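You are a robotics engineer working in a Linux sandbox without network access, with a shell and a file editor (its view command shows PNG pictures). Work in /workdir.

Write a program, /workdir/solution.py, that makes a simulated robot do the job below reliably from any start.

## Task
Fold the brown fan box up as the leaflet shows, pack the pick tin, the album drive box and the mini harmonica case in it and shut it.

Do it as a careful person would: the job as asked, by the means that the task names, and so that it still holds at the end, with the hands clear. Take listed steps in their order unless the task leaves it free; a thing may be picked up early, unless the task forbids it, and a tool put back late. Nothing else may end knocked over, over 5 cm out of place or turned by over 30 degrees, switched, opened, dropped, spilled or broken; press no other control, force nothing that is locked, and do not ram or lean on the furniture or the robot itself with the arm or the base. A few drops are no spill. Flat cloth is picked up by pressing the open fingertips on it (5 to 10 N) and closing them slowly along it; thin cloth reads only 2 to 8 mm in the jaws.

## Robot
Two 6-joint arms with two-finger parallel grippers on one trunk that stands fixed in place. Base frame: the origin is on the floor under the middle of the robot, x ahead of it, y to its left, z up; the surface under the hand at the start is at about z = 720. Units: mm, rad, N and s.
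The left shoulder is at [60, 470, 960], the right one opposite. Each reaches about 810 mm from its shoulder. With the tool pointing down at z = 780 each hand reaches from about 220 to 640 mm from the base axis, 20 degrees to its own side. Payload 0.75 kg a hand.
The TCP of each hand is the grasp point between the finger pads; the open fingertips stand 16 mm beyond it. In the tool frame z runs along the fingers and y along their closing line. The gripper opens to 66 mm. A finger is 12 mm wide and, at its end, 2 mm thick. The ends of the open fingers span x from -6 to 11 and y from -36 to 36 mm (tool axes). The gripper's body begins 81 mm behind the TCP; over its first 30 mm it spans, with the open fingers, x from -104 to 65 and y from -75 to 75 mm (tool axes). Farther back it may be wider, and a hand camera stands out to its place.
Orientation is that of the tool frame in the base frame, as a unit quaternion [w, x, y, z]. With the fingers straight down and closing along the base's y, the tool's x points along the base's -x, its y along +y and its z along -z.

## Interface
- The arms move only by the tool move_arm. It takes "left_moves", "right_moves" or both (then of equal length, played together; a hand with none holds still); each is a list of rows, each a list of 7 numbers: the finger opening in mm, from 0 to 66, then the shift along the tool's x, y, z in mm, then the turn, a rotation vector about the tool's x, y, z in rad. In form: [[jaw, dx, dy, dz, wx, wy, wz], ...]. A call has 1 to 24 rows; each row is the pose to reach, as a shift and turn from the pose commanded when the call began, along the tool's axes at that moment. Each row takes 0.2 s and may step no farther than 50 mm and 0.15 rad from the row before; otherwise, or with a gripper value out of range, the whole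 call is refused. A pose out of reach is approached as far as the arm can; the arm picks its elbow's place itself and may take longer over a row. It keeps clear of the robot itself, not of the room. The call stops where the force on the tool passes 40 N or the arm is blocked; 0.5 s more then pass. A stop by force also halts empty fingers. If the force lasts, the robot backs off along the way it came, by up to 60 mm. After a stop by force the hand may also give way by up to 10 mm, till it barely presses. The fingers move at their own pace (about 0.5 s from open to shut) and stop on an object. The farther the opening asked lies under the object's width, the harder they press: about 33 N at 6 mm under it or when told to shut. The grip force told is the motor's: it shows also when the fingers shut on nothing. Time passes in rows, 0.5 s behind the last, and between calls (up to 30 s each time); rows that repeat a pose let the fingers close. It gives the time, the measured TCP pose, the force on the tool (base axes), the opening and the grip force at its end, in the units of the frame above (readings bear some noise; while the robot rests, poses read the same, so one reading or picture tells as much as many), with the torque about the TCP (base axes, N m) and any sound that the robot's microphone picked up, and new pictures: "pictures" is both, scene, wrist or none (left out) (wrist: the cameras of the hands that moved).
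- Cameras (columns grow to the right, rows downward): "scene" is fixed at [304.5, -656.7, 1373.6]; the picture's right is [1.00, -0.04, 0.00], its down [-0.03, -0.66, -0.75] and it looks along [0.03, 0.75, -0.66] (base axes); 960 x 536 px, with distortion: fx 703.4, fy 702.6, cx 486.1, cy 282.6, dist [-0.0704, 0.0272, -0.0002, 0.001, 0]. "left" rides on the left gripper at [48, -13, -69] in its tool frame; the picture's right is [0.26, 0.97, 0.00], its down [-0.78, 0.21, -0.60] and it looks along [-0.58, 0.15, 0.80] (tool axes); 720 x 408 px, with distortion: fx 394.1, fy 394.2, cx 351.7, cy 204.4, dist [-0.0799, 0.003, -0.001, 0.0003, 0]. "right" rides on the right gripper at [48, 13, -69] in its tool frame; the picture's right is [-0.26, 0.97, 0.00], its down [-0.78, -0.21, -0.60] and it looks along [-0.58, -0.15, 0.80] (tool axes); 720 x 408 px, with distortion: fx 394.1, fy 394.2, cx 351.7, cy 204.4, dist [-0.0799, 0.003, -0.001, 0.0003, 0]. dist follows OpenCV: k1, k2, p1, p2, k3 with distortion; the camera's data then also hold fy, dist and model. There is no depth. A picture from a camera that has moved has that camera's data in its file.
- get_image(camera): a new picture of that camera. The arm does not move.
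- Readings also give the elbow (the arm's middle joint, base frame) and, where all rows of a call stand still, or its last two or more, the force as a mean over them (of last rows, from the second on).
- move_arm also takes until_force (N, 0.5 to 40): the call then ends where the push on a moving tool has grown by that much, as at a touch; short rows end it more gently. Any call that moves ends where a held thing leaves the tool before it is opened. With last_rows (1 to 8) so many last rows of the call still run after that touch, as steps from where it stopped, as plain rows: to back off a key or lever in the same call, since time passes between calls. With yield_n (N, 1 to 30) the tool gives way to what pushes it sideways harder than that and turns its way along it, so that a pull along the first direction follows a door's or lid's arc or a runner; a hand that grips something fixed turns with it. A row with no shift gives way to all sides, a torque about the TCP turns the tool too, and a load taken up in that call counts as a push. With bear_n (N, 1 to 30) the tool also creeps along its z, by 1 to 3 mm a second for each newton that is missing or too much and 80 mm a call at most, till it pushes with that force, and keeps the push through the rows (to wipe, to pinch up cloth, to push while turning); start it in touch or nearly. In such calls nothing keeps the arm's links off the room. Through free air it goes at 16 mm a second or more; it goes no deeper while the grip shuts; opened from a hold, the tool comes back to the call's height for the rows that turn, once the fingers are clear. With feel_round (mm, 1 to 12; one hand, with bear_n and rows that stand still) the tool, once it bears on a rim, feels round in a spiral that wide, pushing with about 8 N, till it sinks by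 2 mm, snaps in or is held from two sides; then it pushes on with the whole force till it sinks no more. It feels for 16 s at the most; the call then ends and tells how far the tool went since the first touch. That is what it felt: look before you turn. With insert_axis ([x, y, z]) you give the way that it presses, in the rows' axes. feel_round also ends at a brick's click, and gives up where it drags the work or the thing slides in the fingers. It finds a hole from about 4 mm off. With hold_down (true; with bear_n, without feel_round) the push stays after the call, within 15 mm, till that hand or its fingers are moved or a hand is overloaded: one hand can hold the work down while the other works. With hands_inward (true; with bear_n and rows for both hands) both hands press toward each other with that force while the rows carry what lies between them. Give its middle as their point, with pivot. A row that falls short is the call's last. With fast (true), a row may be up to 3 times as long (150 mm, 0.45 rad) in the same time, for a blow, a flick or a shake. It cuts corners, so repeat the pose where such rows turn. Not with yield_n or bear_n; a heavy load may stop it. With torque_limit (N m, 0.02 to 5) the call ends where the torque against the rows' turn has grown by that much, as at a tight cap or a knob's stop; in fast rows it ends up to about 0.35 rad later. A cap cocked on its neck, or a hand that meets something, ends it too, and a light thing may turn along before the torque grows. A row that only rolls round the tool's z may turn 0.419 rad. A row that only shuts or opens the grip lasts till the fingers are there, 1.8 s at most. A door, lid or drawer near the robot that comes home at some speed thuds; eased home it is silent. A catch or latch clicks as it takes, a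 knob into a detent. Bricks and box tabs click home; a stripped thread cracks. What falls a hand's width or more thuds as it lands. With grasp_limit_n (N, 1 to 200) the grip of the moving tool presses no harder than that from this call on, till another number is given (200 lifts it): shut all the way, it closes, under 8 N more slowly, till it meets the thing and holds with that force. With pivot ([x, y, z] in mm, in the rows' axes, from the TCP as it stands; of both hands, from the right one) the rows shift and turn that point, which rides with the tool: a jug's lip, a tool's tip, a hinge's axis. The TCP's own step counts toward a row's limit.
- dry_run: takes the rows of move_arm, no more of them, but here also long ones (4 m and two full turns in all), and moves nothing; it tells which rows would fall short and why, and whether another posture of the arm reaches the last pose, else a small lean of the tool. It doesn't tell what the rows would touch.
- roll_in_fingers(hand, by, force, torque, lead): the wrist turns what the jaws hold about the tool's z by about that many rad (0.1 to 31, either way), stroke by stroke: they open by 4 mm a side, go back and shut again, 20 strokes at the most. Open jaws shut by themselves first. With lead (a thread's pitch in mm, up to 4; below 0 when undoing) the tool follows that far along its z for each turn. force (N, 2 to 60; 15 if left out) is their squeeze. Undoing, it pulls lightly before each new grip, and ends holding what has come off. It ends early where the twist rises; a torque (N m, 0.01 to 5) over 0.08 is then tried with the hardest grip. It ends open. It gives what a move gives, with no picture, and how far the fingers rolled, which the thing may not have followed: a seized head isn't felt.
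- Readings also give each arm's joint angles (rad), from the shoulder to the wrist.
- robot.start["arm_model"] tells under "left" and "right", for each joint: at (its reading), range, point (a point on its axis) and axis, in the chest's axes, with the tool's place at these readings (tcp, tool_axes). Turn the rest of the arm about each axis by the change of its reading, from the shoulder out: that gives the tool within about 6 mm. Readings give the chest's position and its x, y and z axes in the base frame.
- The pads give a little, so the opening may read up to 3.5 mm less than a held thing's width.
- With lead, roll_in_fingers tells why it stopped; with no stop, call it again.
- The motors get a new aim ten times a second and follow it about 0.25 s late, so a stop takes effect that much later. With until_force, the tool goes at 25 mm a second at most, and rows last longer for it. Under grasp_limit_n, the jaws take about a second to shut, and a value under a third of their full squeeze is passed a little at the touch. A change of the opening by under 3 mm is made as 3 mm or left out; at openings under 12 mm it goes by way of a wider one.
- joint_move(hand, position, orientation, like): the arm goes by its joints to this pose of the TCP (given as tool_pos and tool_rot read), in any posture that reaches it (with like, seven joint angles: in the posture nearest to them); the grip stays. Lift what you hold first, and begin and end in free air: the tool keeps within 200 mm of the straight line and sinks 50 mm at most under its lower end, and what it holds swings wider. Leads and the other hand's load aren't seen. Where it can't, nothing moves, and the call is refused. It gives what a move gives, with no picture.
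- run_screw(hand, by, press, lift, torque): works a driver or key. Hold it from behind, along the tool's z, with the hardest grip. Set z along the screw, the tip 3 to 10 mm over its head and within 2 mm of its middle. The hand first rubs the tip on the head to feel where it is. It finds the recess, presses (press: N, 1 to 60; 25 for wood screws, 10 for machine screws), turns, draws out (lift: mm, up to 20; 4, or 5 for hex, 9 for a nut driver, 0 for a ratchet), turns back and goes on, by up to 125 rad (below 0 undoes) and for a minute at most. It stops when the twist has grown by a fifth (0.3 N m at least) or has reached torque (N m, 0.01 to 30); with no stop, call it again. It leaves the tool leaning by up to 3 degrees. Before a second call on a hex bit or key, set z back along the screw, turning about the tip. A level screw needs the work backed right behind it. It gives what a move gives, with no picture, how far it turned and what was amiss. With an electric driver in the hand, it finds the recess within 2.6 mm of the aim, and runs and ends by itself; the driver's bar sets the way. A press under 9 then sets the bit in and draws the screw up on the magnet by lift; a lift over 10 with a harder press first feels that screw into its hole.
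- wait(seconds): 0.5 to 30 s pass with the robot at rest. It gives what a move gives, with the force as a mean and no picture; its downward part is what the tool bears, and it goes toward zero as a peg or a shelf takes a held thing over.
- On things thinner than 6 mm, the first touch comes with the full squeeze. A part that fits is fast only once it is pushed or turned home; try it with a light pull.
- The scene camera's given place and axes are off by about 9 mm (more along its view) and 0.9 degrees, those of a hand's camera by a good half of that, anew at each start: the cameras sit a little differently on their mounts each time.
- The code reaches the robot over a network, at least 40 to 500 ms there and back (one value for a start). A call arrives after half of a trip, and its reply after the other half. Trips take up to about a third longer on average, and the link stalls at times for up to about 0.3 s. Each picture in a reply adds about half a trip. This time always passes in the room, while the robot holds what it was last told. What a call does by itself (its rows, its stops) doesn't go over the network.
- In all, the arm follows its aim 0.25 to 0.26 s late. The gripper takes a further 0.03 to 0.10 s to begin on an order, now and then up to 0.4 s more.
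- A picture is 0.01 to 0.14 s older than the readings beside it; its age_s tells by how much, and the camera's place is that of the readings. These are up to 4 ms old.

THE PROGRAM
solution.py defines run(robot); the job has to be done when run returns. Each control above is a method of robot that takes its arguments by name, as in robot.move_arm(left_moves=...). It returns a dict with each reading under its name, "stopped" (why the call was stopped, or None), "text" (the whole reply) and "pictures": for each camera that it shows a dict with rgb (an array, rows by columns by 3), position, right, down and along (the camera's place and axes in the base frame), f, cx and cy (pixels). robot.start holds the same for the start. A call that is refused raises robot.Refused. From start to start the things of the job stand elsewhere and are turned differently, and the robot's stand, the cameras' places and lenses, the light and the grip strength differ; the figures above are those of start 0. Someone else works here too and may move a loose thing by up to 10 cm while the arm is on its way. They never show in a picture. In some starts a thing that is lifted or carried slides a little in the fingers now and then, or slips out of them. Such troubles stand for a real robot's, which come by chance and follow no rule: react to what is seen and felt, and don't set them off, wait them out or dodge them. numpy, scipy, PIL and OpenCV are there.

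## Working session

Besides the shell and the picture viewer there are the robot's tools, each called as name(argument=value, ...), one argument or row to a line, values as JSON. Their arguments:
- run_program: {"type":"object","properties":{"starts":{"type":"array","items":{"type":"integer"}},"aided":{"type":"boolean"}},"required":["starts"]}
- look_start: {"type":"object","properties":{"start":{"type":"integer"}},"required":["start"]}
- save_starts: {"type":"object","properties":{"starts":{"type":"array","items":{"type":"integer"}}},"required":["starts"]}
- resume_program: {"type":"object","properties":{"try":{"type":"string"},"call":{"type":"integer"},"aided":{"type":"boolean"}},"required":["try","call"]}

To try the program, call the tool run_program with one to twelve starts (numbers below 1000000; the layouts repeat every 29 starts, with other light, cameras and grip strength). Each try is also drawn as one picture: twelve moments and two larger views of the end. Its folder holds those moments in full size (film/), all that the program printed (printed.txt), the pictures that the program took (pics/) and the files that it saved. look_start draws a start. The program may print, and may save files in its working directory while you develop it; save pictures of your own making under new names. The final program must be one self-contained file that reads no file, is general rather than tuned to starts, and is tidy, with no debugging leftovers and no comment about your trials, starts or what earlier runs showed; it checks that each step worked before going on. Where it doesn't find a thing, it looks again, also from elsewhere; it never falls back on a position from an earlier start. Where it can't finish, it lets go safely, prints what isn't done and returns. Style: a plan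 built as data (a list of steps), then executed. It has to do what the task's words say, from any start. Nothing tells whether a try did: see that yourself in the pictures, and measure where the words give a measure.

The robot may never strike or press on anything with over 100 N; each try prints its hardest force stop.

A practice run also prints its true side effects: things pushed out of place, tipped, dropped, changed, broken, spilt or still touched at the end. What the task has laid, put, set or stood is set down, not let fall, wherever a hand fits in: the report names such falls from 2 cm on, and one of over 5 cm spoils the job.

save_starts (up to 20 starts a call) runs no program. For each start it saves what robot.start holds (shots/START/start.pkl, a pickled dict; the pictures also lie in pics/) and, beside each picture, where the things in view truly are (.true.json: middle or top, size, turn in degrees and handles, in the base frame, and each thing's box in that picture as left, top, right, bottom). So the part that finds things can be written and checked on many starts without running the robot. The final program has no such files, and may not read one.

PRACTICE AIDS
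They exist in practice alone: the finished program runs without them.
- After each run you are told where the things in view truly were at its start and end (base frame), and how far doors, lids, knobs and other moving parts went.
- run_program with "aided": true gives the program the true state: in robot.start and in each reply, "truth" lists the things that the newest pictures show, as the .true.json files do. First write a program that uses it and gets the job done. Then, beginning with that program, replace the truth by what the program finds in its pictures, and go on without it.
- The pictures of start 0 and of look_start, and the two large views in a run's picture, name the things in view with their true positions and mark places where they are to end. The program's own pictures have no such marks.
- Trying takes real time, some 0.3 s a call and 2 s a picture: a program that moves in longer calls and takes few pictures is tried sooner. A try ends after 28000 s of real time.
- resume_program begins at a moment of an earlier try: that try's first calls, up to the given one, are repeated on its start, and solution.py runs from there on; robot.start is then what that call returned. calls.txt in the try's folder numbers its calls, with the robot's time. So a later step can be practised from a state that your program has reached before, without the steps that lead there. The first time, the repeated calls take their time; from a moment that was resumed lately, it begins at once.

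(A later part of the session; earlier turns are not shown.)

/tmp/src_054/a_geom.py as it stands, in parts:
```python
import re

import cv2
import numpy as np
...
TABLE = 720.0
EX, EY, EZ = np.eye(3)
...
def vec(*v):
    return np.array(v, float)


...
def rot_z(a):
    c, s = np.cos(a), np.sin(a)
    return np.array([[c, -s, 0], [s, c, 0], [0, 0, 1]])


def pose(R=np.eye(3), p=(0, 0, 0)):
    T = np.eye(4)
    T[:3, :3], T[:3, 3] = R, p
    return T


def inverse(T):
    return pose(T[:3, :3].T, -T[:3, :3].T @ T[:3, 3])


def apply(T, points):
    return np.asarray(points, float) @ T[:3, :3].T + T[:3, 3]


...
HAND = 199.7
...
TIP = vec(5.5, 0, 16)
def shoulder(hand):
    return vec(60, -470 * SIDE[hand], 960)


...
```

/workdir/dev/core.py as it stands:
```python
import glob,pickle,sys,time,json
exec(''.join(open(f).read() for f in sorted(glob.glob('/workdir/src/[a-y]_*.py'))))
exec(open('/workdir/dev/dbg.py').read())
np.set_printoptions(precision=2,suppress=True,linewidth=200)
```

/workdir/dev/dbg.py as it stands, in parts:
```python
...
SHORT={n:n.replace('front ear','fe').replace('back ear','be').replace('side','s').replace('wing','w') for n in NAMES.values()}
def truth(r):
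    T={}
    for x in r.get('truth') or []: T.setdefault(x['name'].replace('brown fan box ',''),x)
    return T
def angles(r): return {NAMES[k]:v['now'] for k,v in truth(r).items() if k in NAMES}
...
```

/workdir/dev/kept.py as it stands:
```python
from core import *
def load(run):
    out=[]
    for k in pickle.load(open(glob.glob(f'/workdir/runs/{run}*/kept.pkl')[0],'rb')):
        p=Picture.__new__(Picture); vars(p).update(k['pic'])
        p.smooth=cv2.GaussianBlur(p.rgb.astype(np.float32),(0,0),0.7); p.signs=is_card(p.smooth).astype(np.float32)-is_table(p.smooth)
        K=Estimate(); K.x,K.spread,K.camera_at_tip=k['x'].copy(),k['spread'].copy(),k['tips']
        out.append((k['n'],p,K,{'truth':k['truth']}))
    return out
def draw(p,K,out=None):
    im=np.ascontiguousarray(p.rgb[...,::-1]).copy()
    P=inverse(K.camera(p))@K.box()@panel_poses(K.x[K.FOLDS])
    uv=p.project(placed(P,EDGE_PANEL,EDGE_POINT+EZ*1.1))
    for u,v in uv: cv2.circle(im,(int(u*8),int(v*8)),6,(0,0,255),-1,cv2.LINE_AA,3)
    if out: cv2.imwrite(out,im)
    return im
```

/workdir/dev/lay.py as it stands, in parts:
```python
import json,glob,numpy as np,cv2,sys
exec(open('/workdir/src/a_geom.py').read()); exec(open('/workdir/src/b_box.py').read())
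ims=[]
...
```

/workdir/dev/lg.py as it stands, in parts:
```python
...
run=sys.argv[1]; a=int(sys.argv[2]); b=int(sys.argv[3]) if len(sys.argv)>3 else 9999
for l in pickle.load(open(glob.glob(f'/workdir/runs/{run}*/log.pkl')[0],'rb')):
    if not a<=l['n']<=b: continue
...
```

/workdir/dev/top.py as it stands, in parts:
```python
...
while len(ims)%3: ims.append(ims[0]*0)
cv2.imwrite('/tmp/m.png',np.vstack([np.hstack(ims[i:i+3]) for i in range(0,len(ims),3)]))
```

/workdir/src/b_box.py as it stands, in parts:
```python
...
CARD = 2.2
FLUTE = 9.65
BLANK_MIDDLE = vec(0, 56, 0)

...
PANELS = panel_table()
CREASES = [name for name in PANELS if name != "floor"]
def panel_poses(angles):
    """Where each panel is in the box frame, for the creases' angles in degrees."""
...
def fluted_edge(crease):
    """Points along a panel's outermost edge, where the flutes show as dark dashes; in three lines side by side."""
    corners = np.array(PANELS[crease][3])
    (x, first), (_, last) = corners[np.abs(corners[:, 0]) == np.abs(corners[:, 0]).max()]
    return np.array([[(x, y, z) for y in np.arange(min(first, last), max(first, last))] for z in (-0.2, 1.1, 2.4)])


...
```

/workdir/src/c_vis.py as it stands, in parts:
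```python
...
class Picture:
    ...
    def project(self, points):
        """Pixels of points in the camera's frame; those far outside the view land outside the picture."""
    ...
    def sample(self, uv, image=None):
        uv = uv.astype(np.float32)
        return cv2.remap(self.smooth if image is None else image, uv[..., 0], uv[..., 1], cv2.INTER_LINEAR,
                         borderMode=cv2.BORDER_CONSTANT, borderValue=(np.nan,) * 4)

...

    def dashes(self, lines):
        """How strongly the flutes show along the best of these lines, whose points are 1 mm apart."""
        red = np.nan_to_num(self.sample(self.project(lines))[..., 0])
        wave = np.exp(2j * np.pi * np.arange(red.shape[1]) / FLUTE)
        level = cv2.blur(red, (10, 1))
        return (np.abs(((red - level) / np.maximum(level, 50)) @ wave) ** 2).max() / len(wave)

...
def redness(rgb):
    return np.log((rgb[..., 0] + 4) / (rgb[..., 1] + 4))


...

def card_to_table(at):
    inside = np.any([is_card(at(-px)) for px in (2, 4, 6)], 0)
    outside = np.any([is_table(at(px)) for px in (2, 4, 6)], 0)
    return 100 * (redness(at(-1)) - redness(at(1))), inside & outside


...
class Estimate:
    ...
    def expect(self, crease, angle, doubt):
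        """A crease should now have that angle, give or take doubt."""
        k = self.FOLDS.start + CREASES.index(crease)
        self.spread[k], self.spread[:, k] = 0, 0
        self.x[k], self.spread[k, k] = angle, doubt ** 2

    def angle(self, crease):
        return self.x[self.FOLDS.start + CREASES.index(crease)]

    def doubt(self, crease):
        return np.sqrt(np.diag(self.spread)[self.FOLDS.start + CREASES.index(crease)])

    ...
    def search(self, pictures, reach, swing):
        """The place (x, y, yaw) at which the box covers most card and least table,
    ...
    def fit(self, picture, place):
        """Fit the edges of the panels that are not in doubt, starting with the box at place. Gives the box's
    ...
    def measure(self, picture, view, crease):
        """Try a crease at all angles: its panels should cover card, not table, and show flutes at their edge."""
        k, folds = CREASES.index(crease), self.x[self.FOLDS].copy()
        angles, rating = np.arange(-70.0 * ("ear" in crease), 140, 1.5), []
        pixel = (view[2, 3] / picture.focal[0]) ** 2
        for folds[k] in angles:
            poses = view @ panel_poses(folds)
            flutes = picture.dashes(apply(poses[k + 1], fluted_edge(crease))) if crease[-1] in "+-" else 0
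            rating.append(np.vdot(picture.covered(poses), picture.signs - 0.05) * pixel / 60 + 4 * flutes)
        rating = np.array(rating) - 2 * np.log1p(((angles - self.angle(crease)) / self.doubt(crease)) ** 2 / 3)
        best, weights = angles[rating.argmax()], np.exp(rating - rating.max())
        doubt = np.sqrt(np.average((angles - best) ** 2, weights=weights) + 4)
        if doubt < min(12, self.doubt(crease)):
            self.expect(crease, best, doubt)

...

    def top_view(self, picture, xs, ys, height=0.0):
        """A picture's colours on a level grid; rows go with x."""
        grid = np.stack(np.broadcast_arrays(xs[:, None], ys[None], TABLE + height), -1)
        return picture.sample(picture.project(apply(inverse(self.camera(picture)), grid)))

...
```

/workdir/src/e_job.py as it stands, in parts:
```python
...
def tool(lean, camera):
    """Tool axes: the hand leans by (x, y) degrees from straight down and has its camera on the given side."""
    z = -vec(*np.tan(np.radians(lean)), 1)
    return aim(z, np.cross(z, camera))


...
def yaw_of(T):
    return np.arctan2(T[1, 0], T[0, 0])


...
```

```bash
cd /workdir && sed -n 1,95p runs/058_start0/printed.txt | cut -c1-200
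```

```text
== s- @ 90
   see l155/0/0   off[-5.3 -0.5] 0.3
99 l [-92  16  34] e[-3  4 -6] F[-16   6   2] w66 | s-=37 
100 l [-111   13   15] e[ 0  1 -2] F[1 0 3] w66 | s-=14 
102 l [-50  14  40] e[5 2 0] F[-7  5  3] w66 | s-=96 box[ 6 -1] -2 
103 l [-26  13  30] e[1 1 0] F[-9  7 10] w66 | s-=138 fe-=-6 be-=-6 box[ 6 -1] -2 
104 l [-23  13  27] e[-1  1 -1] F[-13   4  15] w66 | s-=146 be-=-26 fe-=-26 box[ 6 -1] -2 
105 l [-20  13  22] e[ 0  1 -2] F[-8  2 14] w66 | s-=153 be-=-51 fe-=-51 box[ 6 -1] -2 
106 l [-18  13  18] e[-1  1 -1] F[-7  4 18] w66 | s-=160 be-=-76 fe-=-76 box[ 6 -1] -2 
107 l [-18  13  18] e[-1  1  0] F[-9  4 19] w66 | be-=-78 box[ 6 -1] -2 
108 l [-18  13  18] e[-1  1 -1] F[-8  4 18] w66 | fe-=-78 box[ 6 -1] -2 
112 l [-82  12  63] e[1 0 1] F[ 3 -5 -5] w66 | s-=95 be-=-44 fe-=-44 box[ 7 -1] -2 
   see l128/0/1   off[-6.8  0.2] 0.2 fe-=-40±20(-44) be-=-40±20(-44)
== s+ @ 115
   see l226/0/5   off[-6.9  0.4] 0.4 be-=-40±20(-44)
   see l160/0/0   off[-7.1 -0. ] 0.2 be-=-40±20(-44)
133 l [84 17 44] e[-5  5  2] F[16 -1  2] w66 | s+=51 
134 l [112  10  21] e[ 1 -2  2] F[-10   6   2] w66 | s+=22 
136 l [50 12 40] e[-6  0 -3] F[12 -6 -6] w66 | s+=99 
137 l [26 12 36] e[-2  0  4] F[11 -4  2] w66 | s+=136 be+=-2 fe+=-2 
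138 l [21 13 30] e[-3  1 -2] F[13 -1  9] w66 | s+=145 be+=-21 fe+=-21 
139 l [18 13 26] e[-2  1  0] F[11 -2 12] w66 | s+=152 be+=-47 fe+=-48 
140 l [15 12 21] e[-4  0  0] F[ 8 -1 14] w66 | s+=160 be+=-76 fe+=-76 
141 l [15 12 21] e[-3  0  0] F[ 5  0 19] w66 | be+=-78 fe+=-78 
146 l [84 12 63] e[1 0 0] F[-7  4  2] w66 | s+=95 be+=-44 fe+=-44 
   see l137/0/2   off[-4.1 -1. ] 0.5 fe+=-40±20(-44) be-=-40±20(-44)
== be- @ 149
151 l [-35  89  13] e[-2  0  1] F[-5  4  2] w44 | be-=62 s-=92 
152 l [-58  34   7] e[ 0 -2  0] F[-2  4  4] w24 | be-=156 s-=88 
153 l [-33  85  12] e[0 1 1] F[ 4 -4 -5] w40 | be-=86 
   see l136/0/1   off[-7.4  0.9] 0.2 fe+=-40±20(-44) be+=-49±11(-44)
   see l201/0/1   off[-7.1 -0.2] 0.4 fe+=-40±20(-44)
== be+ @ 158
160 l [32 88 12] e[-1 -1  0] F[ 6 -4 -6] w44 | s+=92 
161 l [61 36  9] e[4 1 1] F[-4  4  4] w24 | s+=86 
165 l [ 60  57 168] e[ 0  0 -1] F[-3  2  1] w66 | be+=87 
   see l131/25/2   off[-4.5 -0.1] 0.5 fe+=-40±20(-44)
   see l220/0/1   off[-3.3 -0.9] 0.4 fe+=-40±20(-44)
== fe- @ 167
   see r121/0/4   off[-4.1 -3. ] 0.1 fe+=-40±20(-44)
175 r [-34 -89  12] e[-1  0  0] F[-5 -5  2] w44 | fe-=62 s-=90 
176 r [-58 -34   8] e[-1  2  1] F[-3 -6  3] w24 | fe-=157 s-=88 
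177 r [-35 -84   9] e[-2  0 -2] F[ 6  6 -5] w40 | fe-=86 
178 r [-59 -43  36] e[0 1 0] F[-7 -8  3] w56 | s-=92 
   see r61/0/1   off[-6.3 -3.8] 0.5 fe+=-49±5(-44)
   see r122/0/1   off[-7.  -3.7] 0.5 fe+=-49±5(-44)
== fe+ @ 184
186 r [ 30 -86  11] e[-3  4 -1] F[ 5  3 -3] w45 | fe+=68 
187 r [ 61 -37  10] e[ 3 -1  3] F[-6 -7  5] w24 | fe+=155 s+=84 
188 r [ 35 -86  13] e[ 3 -2  2] F[-6 -6  3] w40 | fe+=86 
189 r [ 60 -45  35] e[ 2 -1 -2] F[16 11 -6] w57 | s+=92 
   see r88/0/2   off[-3.8 -4.3] 0.5
   see r158/0/1   off[-2.6 -2.8] 0.3
== front @ 195
199 r [   0 -122   38] e[ 0 -7 -6] F[ -9 -23  12] w66 | inner=33 top=11 
200 r [   1 -147   17] e[ 1 -1  0] F[-3 -3  4] w66 | inner=12 top=0 
201 r [   0 -111   46] e[ 0 -2 -2] F[-1 -4 -5] w66 | inner=28 top=11 front=10 
202 r [ -3 -39  60] e[-3  6  2] F[-4 -9  2] w66 | inner=13 top=1 front=89 fe+=90 fe-=90 s+=91 s-=90 
203 r [  -2 -120  116] e[-2  1  0] F[ 7  4 -4] w66 | fe+=88 fe-=87 front=44 
   see r41/0/2   off[-4.1 -3.5] 0.5 inner=3±5(13) top=12±3(1)
== roll @ 205
210 l [-11 -17   4] e[-1 -1  1] F[ 2 -2 -5] w0 | front=41 box[ -6 -27] -1 
   see l217/0/2   off[-4.2 -1. ] 0.4 inner=0±5(13) top=11±2(1)
   see r73/0/2   off[-5.5 -4. ] 0.0 inner=1±3(13) top=10±2(1)
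220 r [ -5 -91  76] e[-5  4  2] F[-4 -5  1] w45 | inner=15 top=3 front=82 fe-=89 fe+=89 
221 r [-11 -52  38] e[-11   2  -5] F[-6 -3  6] w45 | top=74 inner=32 front=87 
222 r [ -6 -50  16] e[-6  2 -6] F[-5 -8  8] w35 | inner=43 front=90 top=98 
223 r [ -7 -51   3] e[-7  3  0] F[-1 -3 27] w33 | inner=51 
224 r [ -7 -53   5] e[-7  2 -2] F[-6 -9 -9] w35 | front=88 top=97 
225 r [ -6 -58   6] e[-6  5 -2] F[ 7 11 -1] w21 | inner=80 top=85 
226 r [ -6 -64   5] e[-6  1 -2] F[ 7 10  0] w8 | front=90 inner=109 top=71 
228 r [ -7 -74   4] e[-7 -3 -1] F[ 6 19 -3] w22 | inner=101 top=80 
229 r [  1 -67  66] e[ 1 -2  0] F[ 7  8 -3] w28 | inner=100 
   see r113/0/1   off[-5.5 -2.6] 0.4 fe+=85±25(90) fe-=85±25(90)
   see r182/3/2   off[-4.4 -1.4] 0.3 fe+=85±25(90) fe-=85±25(90)
== w+ @ 234
239 r [ -1 -65  26] e[-1  0 -1] F[ 1 -1  6] w8 | back=-1 box[4 3] -0 tilt 2 heard: click, click 
241 r [ -1 -65  26] e[-1  0 -1] F[ 3  3 -3] w30 | back=-0 
   see l303/1/2   off[-3.9 -3.2] 0.6 fe+=85±25(90) fe-=85±25(90)
   see l128/0/3   off[-6.2 -0.2] 0.3
254 l [ 73 203  38] e[-4  5  2] F[13  1  1] w66 | w+=53 box[9 1] 1 
255 l [ 99 196  20] e[ 1 -2  1] F[-6  2  3] w66 | w+=23 box[9 1] 1 
257 l [ 43 196  35] e[-6 -2  0] F[11 -3 -5] w66 | w+=102 box[9 1] 1 
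258 l [ 22 197  29] e[-5 -1  1] F[ 6 -1  1] w66 | w+=142 box[9 1] 1 
259 l [ -2 194  15] e[-24  -4 -10] F[ 0 -1  2] w66 | w+=83 box[9 1] 1 
260 l [  0 196   8] e[-20  -2 -10] F[ 0 -1  6] w65 | w+=81 box[9 1] 1 
   see l105/0/3   off[-8.  -0.2] 0.2
, in dev
    snap(name); print('==',name,'@',tap.n); f(g)
                                            ~^^^
  File "solution.py", line 1371, in <lambda>
    ('front',Job.raise_front),('roll',Job.roll_front),('w+',lambda g:g.crease_wing('+')),('w-',lambda g:g.crease_wing('-')),
                                                                     ~~~~~~~~~~~~~^^^^^
  File "solution.py", line 1203, in crease_wing
    self.check("left", (0, 225), "wing" + mark, 97, 86)
```

```bash
cd /workdir/runs && grep -l "click" 04*/printed.txt 05*/printed.txt; for f in $(grep -l "click" 04*/printed.txt | tail -2); do echo $f; grep -B12 -A3 "click" $f | cut -c1-170 | head -24; done
```

```text
048_start17/printed.txt
050_start17/printed.txt
051_start17/printed.txt
058_start0/printed.txt
048_start17/printed.txt
== roll @ 83
84 r [ -6 -90  74] e[-6  5  0] F[-6 -7  2] w45 | inner=18 top=3 front=84 
85 r [-11 -53  37] e[-11   1  -5] F[-7 -4  5] w45 | top=65 inner=38 front=88 
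86 r [ -4 -53  16] e[-4 -1 -6] F[ -9 -11   7] w36 | inner=41 front=91 top=98 
87 r [  0 -60   2] e[ 0 -5 -1] F[4 5 3] w35 | inner=56 stopped in row 3 (right hand): the held thing left the tool; the commanded pose is now the measured one
88 r [ -1 -59   1] e[-1 -4 -2] F[ -6 -10  21] w34 |  
89 r [  3 -58   5] e[ 3 -3 -2] F[ -4 -10  -9] w35 | inner=55 front=88 top=92 box[ 2 -3] 1 
90 r [  3 -62   6] e[ 3  0 -1] F[ 6  3 -2] w21 | inner=81 top=84 box[ 3 -1] 1 
91 r [  5 -68   7] e[ 5 -3  0] F[11 12 -3] w8 | front=90 inner=110 top=70 box[ 3 -1] 1 
92 r [  2 -77   6] e[  2 -12   0] F[-3  9  0] w8 |  box[ 1 -8] 0 
93 r [  5 -87   2] e[  5 -16  -3] F[10 22 -5] w22 | inner=100 top=81 box[  2 -12] 1 heard: click, click 
94 r [  7 -68   9] e[ 7 -3  5] F[10  8 -4] w31 | inner=98 box[  2 -12] 1 
95 r [  4 -63 125] e[4 2 5] F[ 1  1 -4] w30 |  box[  2 -12] 1 
   box [397.   30.8] 4.2
```

```bash
cd /workdir/dev && cat > d3.py <<'EOF'
from kept import *
D=load('058'); ims=[]
for n,p,K,r in D:
    if n not in (156,158,165,167,182,184,193,195,205,232,234) or p.camera=='scene': continue
    view=K.fit(p,K.search([p],30,0)); ims.append(draw(p,K)); an=angles(r)
    for c in CREASES:
        if 'ear' in c and K.doubt(c)>20:
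            k,f=CREASES.index(c),K.x[K.FOLDS].copy(); A=np.arange(-70,140,1.5); d=[]
            for f[k] in A: d.append(p.dashes(apply((view@panel_poses(f))[k+1],fluted_edge(c))))
            d=np.array(d); print(n,SHORT[c],an.get(c),A[d.argmax()],d.max().round(2),np.sort(d)[-10].round(2),np.median(d).round(2))
cv2.imwrite('/tmp/m.png',np.vstack([np.hstack([ims[i] for i in r]) for r in ((0,2),(4,6),(8,9))]))
EOF
python d3.py
```

```text
156 be- 85.6 101.0 0.3 0.14 0.05
158 be- 85.6 138.5 0.16 0.08 0.03
165 be+ 87.4 92.0 0.33 0.22 0.05
165 be- 85.6 -25.0 0.22 0.16 0.07
167 be+ 87.4 95.0 0.33 0.19 0.03
167 be- 85.6 77.0 0.17 0.12 0.07
182 be+ 87.4 -70.0 0.0 0.0 0.0
182 fe- 86.1 105.5 1.01 0.37 0.03
182 be- 85.6 -70.0 0.0 0.0 0.0
184 be+ 87.4 -70.0 0.0 0.0 0.0
184 fe- 86.1 105.5 0.25 0.13 0.02
184 be- 85.6 132.5 0.2 0.0 0.0
193 fe+ 86.4 93.5 0.43 0.22 0.03
193 be+ 87.3 -70.0 0.0 0.0 0.0
193 fe- 86.1 93.5 0.32 0.15 0.09
193 be- 85.6 -70.0 0.0 0.0 0.0
195 fe+ 86.4 105.5 0.38 0.13 0.01
195 be+ 87.3 -70.0 0.0 0.0 0.0
195 fe- 86.1 92.0 0.29 0.14 0.0
195 be- 85.5 -49.0 1.56 0.76 0.2
205 fe+ 87.5 99.5 0.6 0.31 0.09
205 be+ 87.3 -70.0 0.0 0.0 0.0
205 fe- 87.2 95.0 0.6 0.16 0.02
205 be- 85.5 -70.0 0.0 0.0 0.0
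232 fe+ 89.6 113.0 0.34 0.26 0.13
232 be+ 87.1 -70.0 0.0 0.0 0.0
232 fe- 89.6 72.5 0.18 0.14 0.07
232 be- 85.4 -70.0 0.0 0.0 0.0
234 fe+ 89.6 -44.5 0.35 0.27 0.13
234 be+ 87.1 -70.0 0.0 0.0 0.0
234 fe- 89.6 -62.5 0.29 0.26 0.09
234 be- 85.4 104.0 0.81 0.34 0.31
```

View /tmp/m.png

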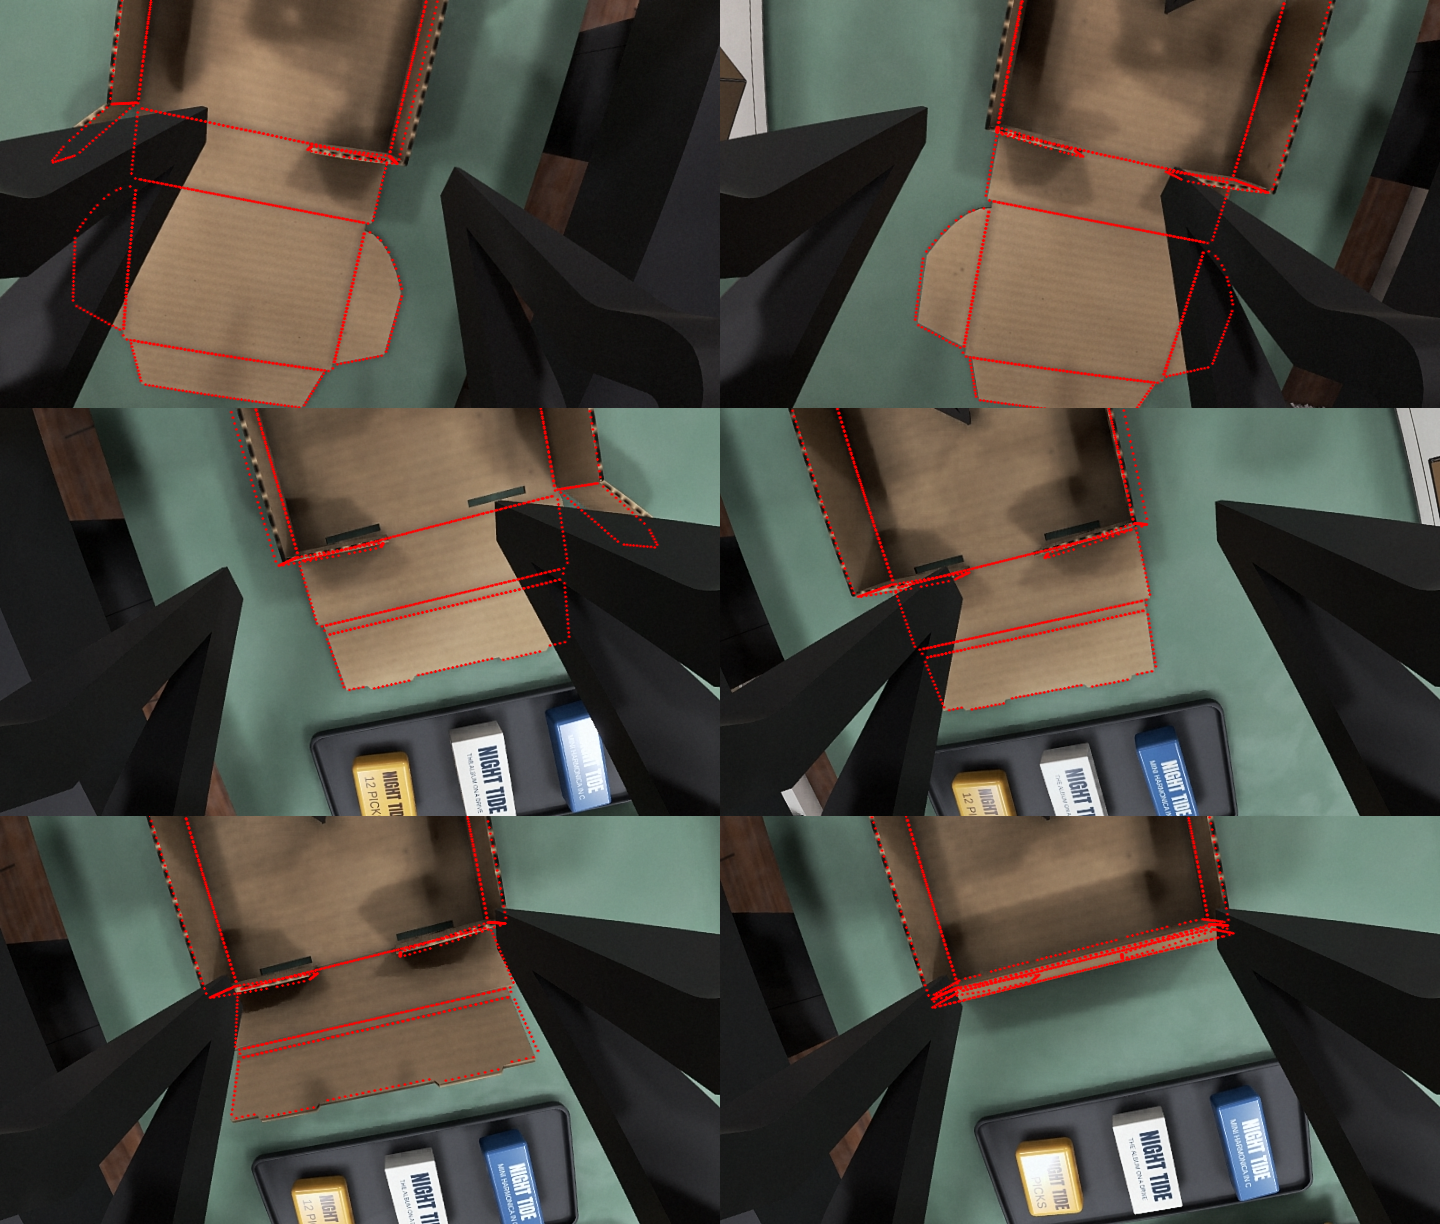

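```bash
cd /workdir/dev && cat > d1.py <<'EOF'
from kept import *
D=load('058')
for n,p,K,r in D:
    if n not in (156,165,182,193,205,270,269,268) or p.camera=='scene': continue
    an=angles(r)
    for c,a in an.items(): K.expect(c,a,2)
    view=K.fit(p,K.search([p],30,0)); P=view@panel_poses(K.x[K.FOLDS])
    for name in CREASES:
        if name[-1] not in '+-' or 'side' in name or abs(K.angle(name))<20: continue
        i=list(PANELS).index(name); L=fluted_edge(name)[1]; s=np.arange(len(L)); best=(0,)
        for dz in np.arange(-3,3.1,0.5):
            v=p.sample(p.project(apply(P[i],L+EZ*dz))[None])[0,:,0]; ok=v>0
            if ok.sum()<25: continue
            for per in np.arange(3,11,0.05):
                w=v[ok]-v[ok].mean(); c=np.sum(w*np.exp(2j*np.pi*s[ok]/per))/v[ok].sum()
                best=max(best,(round(abs(c),3),dz,round(per,2),ok.sum()))
        if best[0]>0.15: print(n,name,*best)
EOF
python d1.py
```

```text
156 back ear+ 0.265 1.0 7.9 35
156 back ear- 0.243 1.0 7.4 35
165 back ear+ 0.319 1.5 7.9 35
165 back ear- 0.209 1.5 7.55 35
182 front ear+ 0.253 1.0 7.75 39
182 front ear- 0.294 1.0 7.55 39
193 front ear+ 0.292 1.5 7.35 39
193 front ear- 0.263 1.5 7.55 39
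205 front ear+ 0.255 1.5 7.4 39
205 front ear- 0.24 1.0 7.6 39
270 wing+ 0.153 -0.5 8.05 57
```

```bash
cd /workdir && python - <<'EOF'
p='src/b_box.py'; s=open(p).read()
s=s.replace("FLUTE = 9.65\n",'FLUTES = {"side": 9.65, "front ear": 7.6, "back ear": 7.6}      # mm from dash to dash on the cut edge\n')
s=s.replace("for z in (-0.2, 1.1, 2.4)]","for z in (0.4, 1.6, 2.8)]")
open(p,'w').write(s)
p='src/c_vis.py'; s=open(p).read()
s=s.replace("def dashes(self, lines):","def dashes(self, lines, period):").replace("red.shape[1]) / FLUTE)","red.shape[1]) / period)")
s=s.replace("level = cv2.blur(red, (10, 1))","level = cv2.blur(red, (round(period), 1))")
s=s.replace('''            flutes = picture.dashes(apply(poses[k + 1], fluted_edge(crease))) if crease[-1] in "+-" else 0
''','''            flutes = picture.dashes(apply(poses[k + 1], fluted_edge(crease)), period) if period else 0
''').replace('''        pixel = (view[2, 3] / picture.focal[0]) ** 2
''','''        pixel, period = (view[2, 3] / picture.focal[0]) ** 2, FLUTES.get(crease[:-1])
''')
open(p,'w').write(s)
EOF
cd dev && sed -i 's/fluted_edge(c))))/fluted_edge(c)),7.6))/' d3.py && python d3.py | grep -v "0.0 0.0 0.0"
```

```text
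156 be- 85.6 86.0 2.32 0.44 0.03
158 be- 85.6 83.0 0.86 0.25 0.02
165 be+ 87.4 87.5 2.11 0.42 0.05
165 be- 85.6 86.0 1.55 0.29 0.05
167 be+ 87.4 86.0 1.35 0.43 0.03
167 be- 85.6 87.5 0.21 0.12 0.04
182 fe- 86.1 89.0 2.13 0.2 0.02
184 fe- 86.1 87.5 1.75 0.28 0.01
184 be- 85.6 132.5 0.14 0.0 0.0
193 fe+ 86.4 89.0 2.56 0.35 0.02
193 fe- 86.1 87.5 2.38 0.2 0.04
195 fe+ 86.4 87.5 2.05 0.23 0.01
195 fe- 86.1 89.0 0.18 0.08 0.0
195 be- 85.5 81.5 1.13 0.53 0.21
205 fe+ 87.5 87.5 3.22 0.34 0.04
205 fe- 87.2 87.5 1.39 0.14 0.01
232 fe+ 89.6 108.5 0.18 0.14 0.08
232 fe- 89.6 78.5 0.11 0.09 0.03
234 fe+ 89.6 -44.5 0.23 0.14 0.07
234 fe- 89.6 -7.0 0.08 0.08 0.04
234 be- 85.4 95.0 0.56 0.23 0.2
```

```bash
cd /workdir/dev && cat > tab.py <<'EOF'
from core import *
run=sys.argv[1]; a=int(sys.argv[2]); b=int(sys.argv[3]); seen={}
for l in pickle.load(open(glob.glob(f'/workdir/runs/{run}*/log.pkl')[0],'rb')):
    r=l['r']; seen.update(angles(r))
    if not a<=l['n']<=b: continue
    f=[seen.get(c,0) for c in CREASES]; P=panel_poses(f)[list(PANELS).index('inner')]
    print(l['n'],[seen.get(c) for c in('front','top','inner')],'tab',apply(P,(0,-171.3,1.1))[1:],'w',r['right_width'],[x for x in r['text'].split('\n') if 'click' in x])
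EOF
python tab.py 058 221 242; python tab.py 048 85 95; grep -B3 -A3 click ../runs/050*/printed.txt | cut -c1-150 | head -12
```

```text
221 [86.9, 74.4, 32.1] tab [-18.95  40.31] w 45.1 []
222 [90.5, 98.2, 43.3] tab [-32.54  10.77] w 34.6 []
223 [90.3, 97.8, 51.1] tab [-37.6    7.48] w 33.4 []
224 [88.4, 96.6, 51.4] tab [-37.19   9.07] w 34.6 []
225 [88.6, 84.6, 80.0] tab [-49.55   4.63] w 21.4 []
226 [90.0, 70.7, 109.4] tab [-62.48   4.11] w 8.3 []
227 [90.0, 70.9, 109.3] tab [-62.55   4.09] w 8.3 []
228 [89.6, 79.5, 100.9] tab [-62.46   3.12] w 21.9 []
229 [89.5, 79.5, 99.5] tab [-61.31   3.15] w 28.5 []
230 [89.5, 79.5, 99.5] tab [-61.31   3.15] w 28.5 []
231 [89.5, 79.5, 99.5] tab [-61.31   3.15] w 28.5 []
232 [89.5, 79.5, 99.5] tab [-61.31   3.15] w 65.9 []
233 [89.5, 79.5, 99.5] tab [-61.31   3.15] w 65.9 []
234 [89.5, 79.5, 99.5] tab [-61.31   3.15] w 65.9 []
235 [89.5, 79.5, 99.5] tab [-61.31   3.15] w 65.9 []
236 [89.5, 79.5, 99.5] tab [-61.31   3.15] w 65.9 []
237 [89.5, 79.5, 99.5] tab [-61.31   3.15] w 65.9 []
238 [89.5, 79.5, 99.5] tab [-61.31   3.15] w 31.8 []
239 [89.6, 80.2, 100.2] tab [-62.45   3.04] w 8.3 ['heard: click, click']
240 [89.6, 80.3, 100.2] tab [-62.53   3.03] w 8.3 []
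241 [89.5, 80.2, 98.8] tab [-61.29   3.07] w 30.4 []
242 [89.5, 80.2, 98.8] tab [-61.29   3.07] w 30.4 []
85 [87.9, 64.6, 37.5] tab [-17.97  44.09] w 45.1 []
86 [90.6, 98.2, 41.0] tab [-31.05  11.9 ] w 35.5 []
87 [90.4, 98.0, 56.4] tab [-41.6    5.28] w 34.6 []
88 [90.2, 98.0, 56.5] tab [-41.69   5.34] w 34.1 []
89 [88.1, 91.6, 54.8] tab [-36.12  10.6 ] w 35.4 []
90 [88.6, 83.8, 81.2] tab [-49.88   4.64] w 21.1 []
91 [90.2, 70.3, 109.9] tab [-62.56   4.14] w 8.3 []
92 [90.0, 71.4, 108.8] tab [-62.53   4.03] w 8.3 []
93 [89.6, 80.6, 99.9] tab [-62.52   2.99] w 22.1 ['heard: click, click']
94 [89.5, 80.5, 98.5] tab [-61.29   3.03] w 30.7 []
95 [89.5, 81.4, 97.7] tab [-61.35   2.92] w 30.1 []
91 r [ -1 -61   8] e[-1  1  1] F[ 12  13 -10] w22 | inner=78 top=86 back=1 box[3 0] 1 tilt 1 
92 r [  0 -67  11] e[ 0 -2  4] F[ 9 11 -9] w8 | front=90 inner=110 top=70 box[3 0] 1 tilt 1 
93 r [ -4 -69  10] e[-4 -4  4] F[-8  1 -2] w8 |  box[ 0 -2] 0 tilt 1 
94 r [ -3 -76   7] e[-3 -5  3] F[ 9 21 -6] w21 | inner=100 top=80 back=0 box[ 0 -2] 1 heard: click, click 
95 r [  2 -62  73] e[ 2  3 11] F[10 11 -2] w28 | inner=98 box[ 0 -2] 0 
== seat @ 95
96 r [  2 -64  71] e[2 0 9] F[ 1  1 -5] w0 |  
```

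```bash
cd /workdir/runs && grep -A8 "== seat" 050*/printed.txt | cut -c1-150 | head -12; grep -A6 -i "def seat" 050*/solution.py | cut -c1-200; cd ../dev; python tab.py 050 93 104; python tab.py 051 92 100
```

```text
== seat @ 95
96 r [  2 -64  71] e[2 0 9] F[ 1  1 -5] w0 |  
== carry @ 96
97 r [  1 -64  38] e[ 1  1 11] F[ 0 -1  2] w36 |  
98 l [  1  87 129] e[ 1 -3  9] F[ 6 -5 -4] w0 |  
99 r [ -2 -65  36] e[-2  0  9] F[-7 -8  3] w9 | top=83 back=-2 box[-1  3] 1 tilt 2 
100 r [  1 -60  37] e[ 1  5 10] F[ 4  4 -1] w9 |  box[1 8] 1 tilt 3 
101 r [  1 -60  37] e[ 1  5 10] F[ 6  6 -2] w30 | inner=96 back=-0 box[0 7] 1 
102 r [ -1 -64 130] e[-1  1 10] F[ 0  0 -4] w30 |  box[0 7] 1 
    def seat_front(self):
        def at(z, down=0.0, pace=5.0):
            return self.across_front(-64.5, z, 8, 0, 0, (0, -down), pace)

        self.work("right", [at(62), at(62), at(52)] + [at(50, down) for down in (6, 12, 18, 18, 18, 0)] + [at(62, pace=15)])

    def carry(self, x, y):
93 [90.0, 70.6, 109.5] tab [-62.48   4.13] w 8.3 []
94 [89.6, 80.4, 100.1] tab [-62.52   3.01] w 21.3 ['heard: click, click']
95 [89.5, 80.6, 98.5] tab [-61.37   3.02] w 28.5 []
96 [89.5, 80.6, 98.5] tab [-61.37   3.02] w 0.0 []
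97 [89.5, 80.6, 98.5] tab [-61.37   3.02] w 36.0 []
98 [89.5, 80.6, 98.5] tab [-61.37   3.02] w 36.0 []
99 [89.6, 82.9, 97.6] tab [-62.48   2.71] w 8.6 []
100 [89.6, 83.0, 97.4] tab [-62.39   2.7 ] w 8.6 []
101 [89.5, 82.8, 96.3] tab [-61.33   2.75] w 29.6 []
102 [89.5, 82.8, 96.3] tab [-61.33   2.75] w 29.6 []
92 [90.0, 70.2, 109.9] tab [-62.5    4.17] w 8.3 []
93 [90.0, 70.6, 109.6] tab [-62.56   4.13] w 8.3 []
94 [89.6, 81.4, 99.0] tab [-62.42   2.89] w 21.6 ['heard: click, click']
95 [89.5, 81.5, 97.6] tab [-61.35   2.91] w 30.7 []
96 [89.5, 81.6, 97.5] tab [-61.35   2.9 ] w 0.0 []
97 [89.5, 81.6, 97.5] tab [-61.35   2.9 ] w 36.0 []
98 [89.5, 81.6, 97.5] tab [-61.35   2.9 ] w 36.0 []
99 [89.6, 82.8, 97.7] tab [-62.48   2.72] w 8.5 []
100 [89.6, 82.9, 97.6] tab [-62.48   2.71] w 8.5 []Traceback (most recent call last):
  File "/workdir/dev/tab.py", line 7, in <module>
    print(l['n'],[seen.get(c) for c in('front','top','inner')],'tab',apply(P,(0,-171.3,1.1))[1:],'w',r['right_width'],[x for x in r['text'].split('\n') if 'click' in x])
                                                                                                     ~^^^^^^^^^^^^^^^
KeyError: 'right_width'
```

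```bash
cd /workdir/dev && cat > it0.py <<'EOF'
from core import *
l=pickle.load(open(glob.glob('/workdir/runs/058*/log.pkl')[0],'rb'))
print([k for k in l[-40]['r'] if k!='truth'])
print([ (k,v) for x in l if 'click' in x['r']['text'] for k,v in x['r'].items() if 'click' in str(v) and k!='text'])
sizes=set()
for s in range(29):
    T={}
    for f in glob.glob(f'/workdir/shots/{s}/pics/*.true.json'):
        j=json.load(open(f))
        for x in (j if isinstance(j,list) else j.get('things',j.get('truth'))): T.setdefault(x['name'],x)
    out=''
    for n in ('pick tin','album drive box','mini harmonica case'):
        if n not in T: out+=' -'; continue
        x=T[n]; sizes.add((n,tuple(x['size']))); a=np.radians(x.get('turn',x.get('yaw',0))); ahead=vec(np.cos(a),np.sin(a),0); ahead*=np.sign(ahead[1])
        tip=pose(tool(-ahead[:2]*12,ahead),(*x['centre'][:2],730)); w=(tip@pose(p=-TIP))[:3,3]-tip[:3,2]*HAND
        out+=f" ({x['centre'][0]:.0f},{x['centre'][1]:.0f},{np.degrees(a):.0f}) r{np.linalg.norm(w-shoulder('right')):.0f}"
    sh=T.get('folded tour t-shirt')
    print(s,out,sh and (sh['centre'],sh['size']))
print(sizes)
EOF
python it0.py
```

```text
['stopped', 'text', 'time', 'left_tool_pos', 'left_tool_rot', 'left_ft_force', 'left_moment', 'left_width', 'left_gripper_force', 'left_joint angles', 'left_elbow', 'right_tool_pos', 'right_tool_rot', 'right_ft_force', 'right_moment', 'right_width', 'right_gripper_force', 'right_joint angles', 'right_elbow', 'chest position', 'chest axes']
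[('heard', 'click, click')]
0  (312,-200,-94) r332 (386,-200,-90) r394 (456,-200,-86) r456 ([431.0, -391.0, 772.0], [215.0, 244.0, 21.0])
1  (307,-354,-93) r254 (381,-351,-88) r331 (451,-349,-84) r403 None
2  (342,-114,-105) r409 (415,-127,-100) r454 (484,-140,-96) r504 None
3  (326,-153,-94) r375 (400,-153,-90) r433 (470,-153,-86) r493 None
4  - (400,-253,-90) r379 (470,-253,-86) r446 ([431.0, -441.0, 772.0], [215.0, 244.0, 21.0])
5  (433,-182,-90) r443 (506,-176,-85) r513 (576,-170,-81) r581 None
6  (326,-203,-94) r341 (400,-203,-90) r404 (470,-203,-86) r467 ([431.0, -391.0, 772.0], [215.0, 244.0, 21.0])
7  (242,-301,-96) r214 (316,-304,-92) r280 (385,-306,-88) r347 ([381.0, -491.0, 772.0], [215.0, 244.0, 21.0])
8  (289,-246,-95) r285 (363,-247,-90) r349 (433,-247,-86) r415 None
9  (371,-126,-98) r424 (445,-131,-94) r479 (515,-136,-89) r537 ([381.0, -341.0, 772.0], [215.0, 244.0, 21.0])
10  (328,-306,-91) r291 (402,-302,-87) r365 (472,-299,-83) r436 ([431.0, -491.0, 772.0], [215.0, 244.0, 21.0])
11  (276,-153,-94) r342 (350,-153,-90) r395 (420,-153,-86) r451 ([381.0, -341.0, 772.0], [215.0, 244.0, 21.0])
12  (321,-351,-93) r268 (395,-350,-89) r344 (465,-349,-85) r416 ([431.0, -541.0, 772.0], [215.0, 244.0, 21.0])
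13  (416,-125,-74) r474 (486,-99,-69) r550 (551,-75,-65) r620 None
14  (326,-153,-94) r375 (400,-153,-90) r433 (470,-153,-86) r493 ([431.0, -341.0, 772.0], [215.0, 244.0, 21.0])
15  (294,-181,-101) r329 (368,-189,-96) r381 (437,-197,-92) r437 None
16  (320,-311,-91) r282 (394,-307,-87) r356 (464,-304,-83) r427 ([431.0, -491.0, 772.0], [215.0, 244.0, 21.0])
17  (438,-224,85) r422 (364,-223,89) r362 (294,-222,94) r310 ([431.0, -441.0, 772.0], [215.0, 244.0, 21.0])
18  (324,-153,-93) r374 (398,-152,-89) r432 (468,-150,-85) r493 None
19  (326,-153,-94) r375 (400,-153,-90) r433 (470,-153,-86) r493 None
20  (305,-157,-94) r358 (379,-156,-89) r415 (449,-155,-85) r475 None
21  (325,-300,-93) r289 (399,-299,-89) r361 (469,-297,-85) r432 ([431.0, -491.0, 772.0], [215.0, 244.0, 21.0])
22  (325,-160,-89) r372 (399,-153,-84) r436 (468,-146,-80) r499 None
23  (328,-153,-95) r376 (402,-154,-90) r434 (472,-154,-86) r494 None
24  (276,-204,-94) r304 (350,-204,-90) r362 (420,-203,-85) r425 ([431.0, -391.0, 772.0], [215.0, 244.0, 21.0])
25  (549,-166,113) r570 (483,-200,117) r500 (421,-232,121) r434 None
26  (517,-233,79) r486 (444,-225,84) r427 (374,-217,88) r373 None
27  (276,-145,-98) r346 (350,-150,-94) r394 (420,-155,-89) r448 ([381.0, -341.0, 772.0], [215.0, 244.0, 21.0])
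28  (518,-114,100) r559 (446,-133,105) r493 (378,-150,109) r432 ([431.0, -341.0, 772.0], [215.0, 244.0, 21.0])
{('album drive box', (75.0, 36.0, 18.0)), ('mini harmonica case', (80.0, 30.0, 21.0)), ('pick tin', (60.0, 42.0, 17.0))}
```

```bash
cd /workdir && python - <<'EOF'
p='src/c_vis.py'; s=open(p).read()
s=s.replace('''def card_to_table(at):''','''def is_yellow(rgb):
    return (rgb[..., 0] > 70) & (rgb[..., 0] > rgb[..., 1]) & (rgb[..., 2] + 4 < 0.5 * (rgb[..., 1] + 4))


def is_white(rgb):
    return (rgb.min(-1) > 135) & (rgb[..., 2] > 0.76 * rgb[..., 0]) & (redness(rgb) > -0.06)


def is_blue(rgb):
    return (rgb[..., 2] > 55) & (rgb[..., 2] > 1.35 * rgb[..., 0]) & (rgb[..., 2] > 1.1 * rgb[..., 1])


ITEMS = {"pick tin": ((60, 42, 17), is_yellow), "album drive box": ((75, 36, 18), is_white),
         "mini harmonica case": ((80, 30, 21), is_blue)}
Item = namedtuple("Item", "pose length width height")


def card_to_table(at):''')
s+='''
    def find_item(self, picture, name):
        """An item that lies flat or on its side in full view, or None. Its footprint is what its outline
        covers both at the height of its foot and at that of its top."""
        (length, *across), colour = ITEMS[name]
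        camera = self.camera(picture)[:3, 3]
        xs, ys = camera[0] + np.arange(-280.0, 280), camera[1] + np.arange(-280.0, 280)
        coloured = (is_yellow(picture.smooth) | is_white(picture.smooth) | is_blue(picture.smooth)).astype(np.uint8)
        coloured = cv2.morphologyEx(coloured, cv2.MORPH_OPEN, np.ones((3, 3), np.uint8))
        for outline in cv2.findContours(coloured, cv2.RETR_EXTERNAL, cv2.CHAIN_APPROX_SIMPLE)[0]:
            cv2.fillPoly(coloured, [outline], 1)
        layers = np.dstack([coloured, colour(picture.smooth)]).astype(np.float32)
        found = []
        for (width, height), rarity in ((across, 0), (across[::-1], 1)):
            foot, top = (self.top_view(picture, xs, ys, z, layers) > 0.5 for z in (4, 3 + height))
            for outline in cv2.findContours((foot & top)[..., 0].astype(np.uint8), cv2.RETR_EXTERNAL, cv2.CHAIN_APPROX_SIMPLE)[0]:
                corners = cv2.boxPoints(cv2.minAreaRect(outline))
                short, long = sorted((corners[1] - corners[0], corners[2] - corners[1]), key=np.linalg.norm)
                misfit = abs(np.linalg.norm(long) + 1 - length) / 5 + abs(np.linalg.norm(short) + 1 - width) / 3
                if misfit < 3.5:
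                    inside = cv2.fillPoly(np.zeros(top.shape[:2], np.uint8), [np.round(corners).astype(np.int32)], 1) > 0
                    share, (y, x) = top[inside, 1].mean(), corners.mean(0) + (ys[0], xs[0])
                    T = pose(rot_z(np.arctan2(long[0], long[1]) % np.pi), (x, y, TABLE + 4))
                    found += [(misfit + rarity - 3 * share, Item(T, length, width, height))] * int(share > 0.12)
        return min(found, key=lambda each: each[0])[1] if found else None
'''
s=s.replace('''    def top_view(self, picture, xs, ys, height=0.0):
        """A picture's colours on a level grid; rows go with x."""''','''    def top_view(self, picture, xs, ys, height=0.0, image=None):
        """A picture's colours, or an image made from it, on a level grid; rows go with x."""''').replace("apply(inverse(self.camera(picture)), grid)))","apply(inverse(self.camera(picture)), grid)), image)")
open(p,'w').write(s)
p='src/a_geom.py'; s=open(p).read()
s=s.replace("import re\n","import re\nfrom collections import namedtuple\n")
open(p,'w').write(s)
EOF
cd dev && cat > it1.py <<'EOF'
from kept import *
def titems(r): return {k:v for k,v in truth(r).items() if k in ITEMS}
for run in sys.argv[1:]:
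  last=None
  for n,p,K,r in load(run):
    if p.camera!='right' or n==last: continue
    last=n; T=titems(r); s=''; t=time.time()
    for name in ITEMS:
        it=K.find_item(p,name)
        if it is not None:
            c=T.get(name); s+=f" {name[:3]} "+(f"{(it.pose[:2,3]-c['centre'][:2]).round()} {(np.degrees(yaw_of(it.pose))-c['turn']+90)%180-90:.0f} w{it.width}" if c else f'FALSE {it.pose[:2,3]}')
        elif name in T: s+=f" {name[:3]} -"
    if s: print(n,s,f'{time.time()-t:.1f}s')
EOF
python it1.py 056 058
```

```text
Traceback (most recent call last):
  File "/workdir/dev/it1.py", line 5, in <module>
    for n,p,K,r in load(run):
                   ~~~~^^^^^
  File "/workdir/dev/kept.py", line 4, in load
    for k in pickle.load(open(glob.glob(f'/workdir/runs/{run}*/kept.pkl')[0],'rb')):
                              ~~~~~~~~~~~~~~~~~~~~~~~~~~~~~~~~~~~~~~~~~~~^^^
IndexError: list index out of range
```

```bash
cd /workdir/dev && python it1.py 057 058; python -c "
import json;print(json.load(open('/workdir/shots/0/pics/000_scene.true.json')).__repr__()[:700])"
```

```text
{'time_s': 0.0, 'things': [{'name': 'brown fan box', 'centre': [345.0, 195.0, 721.0], 'size': [173.0, 138.0, 3.0], 'yaw': 152.0, 'tilt': 0, 'foot_top_z': [720.0, 723.0], 'box': [422, 200, 533, 280]}, {'name': 'pick tin', 'centre': [312.0, -200.0, 732.0], 'size': [60.0, 42.0, 17.0], 'yaw': -94.0, 'tilt': 0, 'foot_top_z': [724.0, 741.0], 'box': [463, 425, 504, 477]}, {'name': 'brown fan box inside', 'top': [344.0, 193.0, 723.0], 'size': [146.0, 101.0], 'yaw': 152.0}, {'name': 'album drive box', 'centre': [386.0, -200.0, 733.0], 'size': [75.0, 36.0, 18.0], 'yaw': -90.0, 'tilt': 0, 'foot_top_z': [724.0, 742.0], 'box': [531, 414, 573, 481]}, {'name': 'mini harmonica case', 'centre': [456.0, -200.Traceback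 (most recent call last):
  File "/workdir/dev/it1.py", line 11, in <module>
    c=T.get(name); s+=f" {name[:3]} "+(f"{(it.pose[:2,3]-c['centre'][:2]).round()} {(np.degrees(yaw_of(it.pose))-c['turn']+90)%180-90:.0f} w{it.width}" if c else f'FALSE {it.pose[:2,3]}')
                                                                                                                 ~^^^^^^^^
KeyError: 'turn'
```

```bash
cd /workdir/dev && sed -i "s/c\['turn'\]/c['yaw']/" it1.py && python it1.py 057 058
```

```text
11  pic - alb [-17.  14.] -1 w36 min [-18.  15.] -1 w30 0.3s
37  pic - alb - min - 0.3s
39  pic - alb - min - 0.3s
42  pic - alb - min - 0.3s
44  pic - alb - min - 0.3s
157  pic - alb - min - 0.2s
159  pic - alb [-5. -5.] 0 w36 min [-4. -3.] 1 w30 0.2s
173  pic - alb - min [-5. -0.] 0 w30 0.2s
175  pic - alb [-4. -5.] 0 w36 min [-4. -5.] 1 w30 0.2s
173  pic - alb - min - 0.2s
182  pic - alb [-3. -5.] 0 w36 min [-2. -3.] 1 w30 0.2s
184  pic - alb [-4. -5.] 0 w36 min [-4. -2.] 0 w30 0.2s
193  pic - alb - min - 0.2s
195  pic - alb [-5. -5.] 0 w36 min [-4. -2.] 1 w30 0.2s
205  pic - alb - min [-4.  1.] 1 w30 0.2s
218  pic - alb [-4. -7.] 0 w36 min [-4. -4.] 1 w30 0.2s
232  pic - alb [-5. -7.] 0 w36 min [-5. -3.] 0 w30 0.2s
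234  pic - alb [-4. -5.] 0 w36 min [-4. -2.] 1 w30 0.2s
```

```bash
cd /workdir/dev && cat > it2.py <<'EOF'
from kept import *
ims=[]
for n,p,K,r in load(sys.argv[1]):
    if p.camera!='right' or n not in [int(a) for a in sys.argv[2:]]: continue
    m=np.dstack([is_blue(p.smooth),is_white(p.smooth),is_yellow(p.smooth)]).astype(np.uint8)*255
    ims.append(np.hstack([p.rgb[...,::-1],m]))
cv2.imwrite('/tmp/m.png',np.vstack(ims))
EOF
python it2.py 058 195 234
```

```text
(no output)
```

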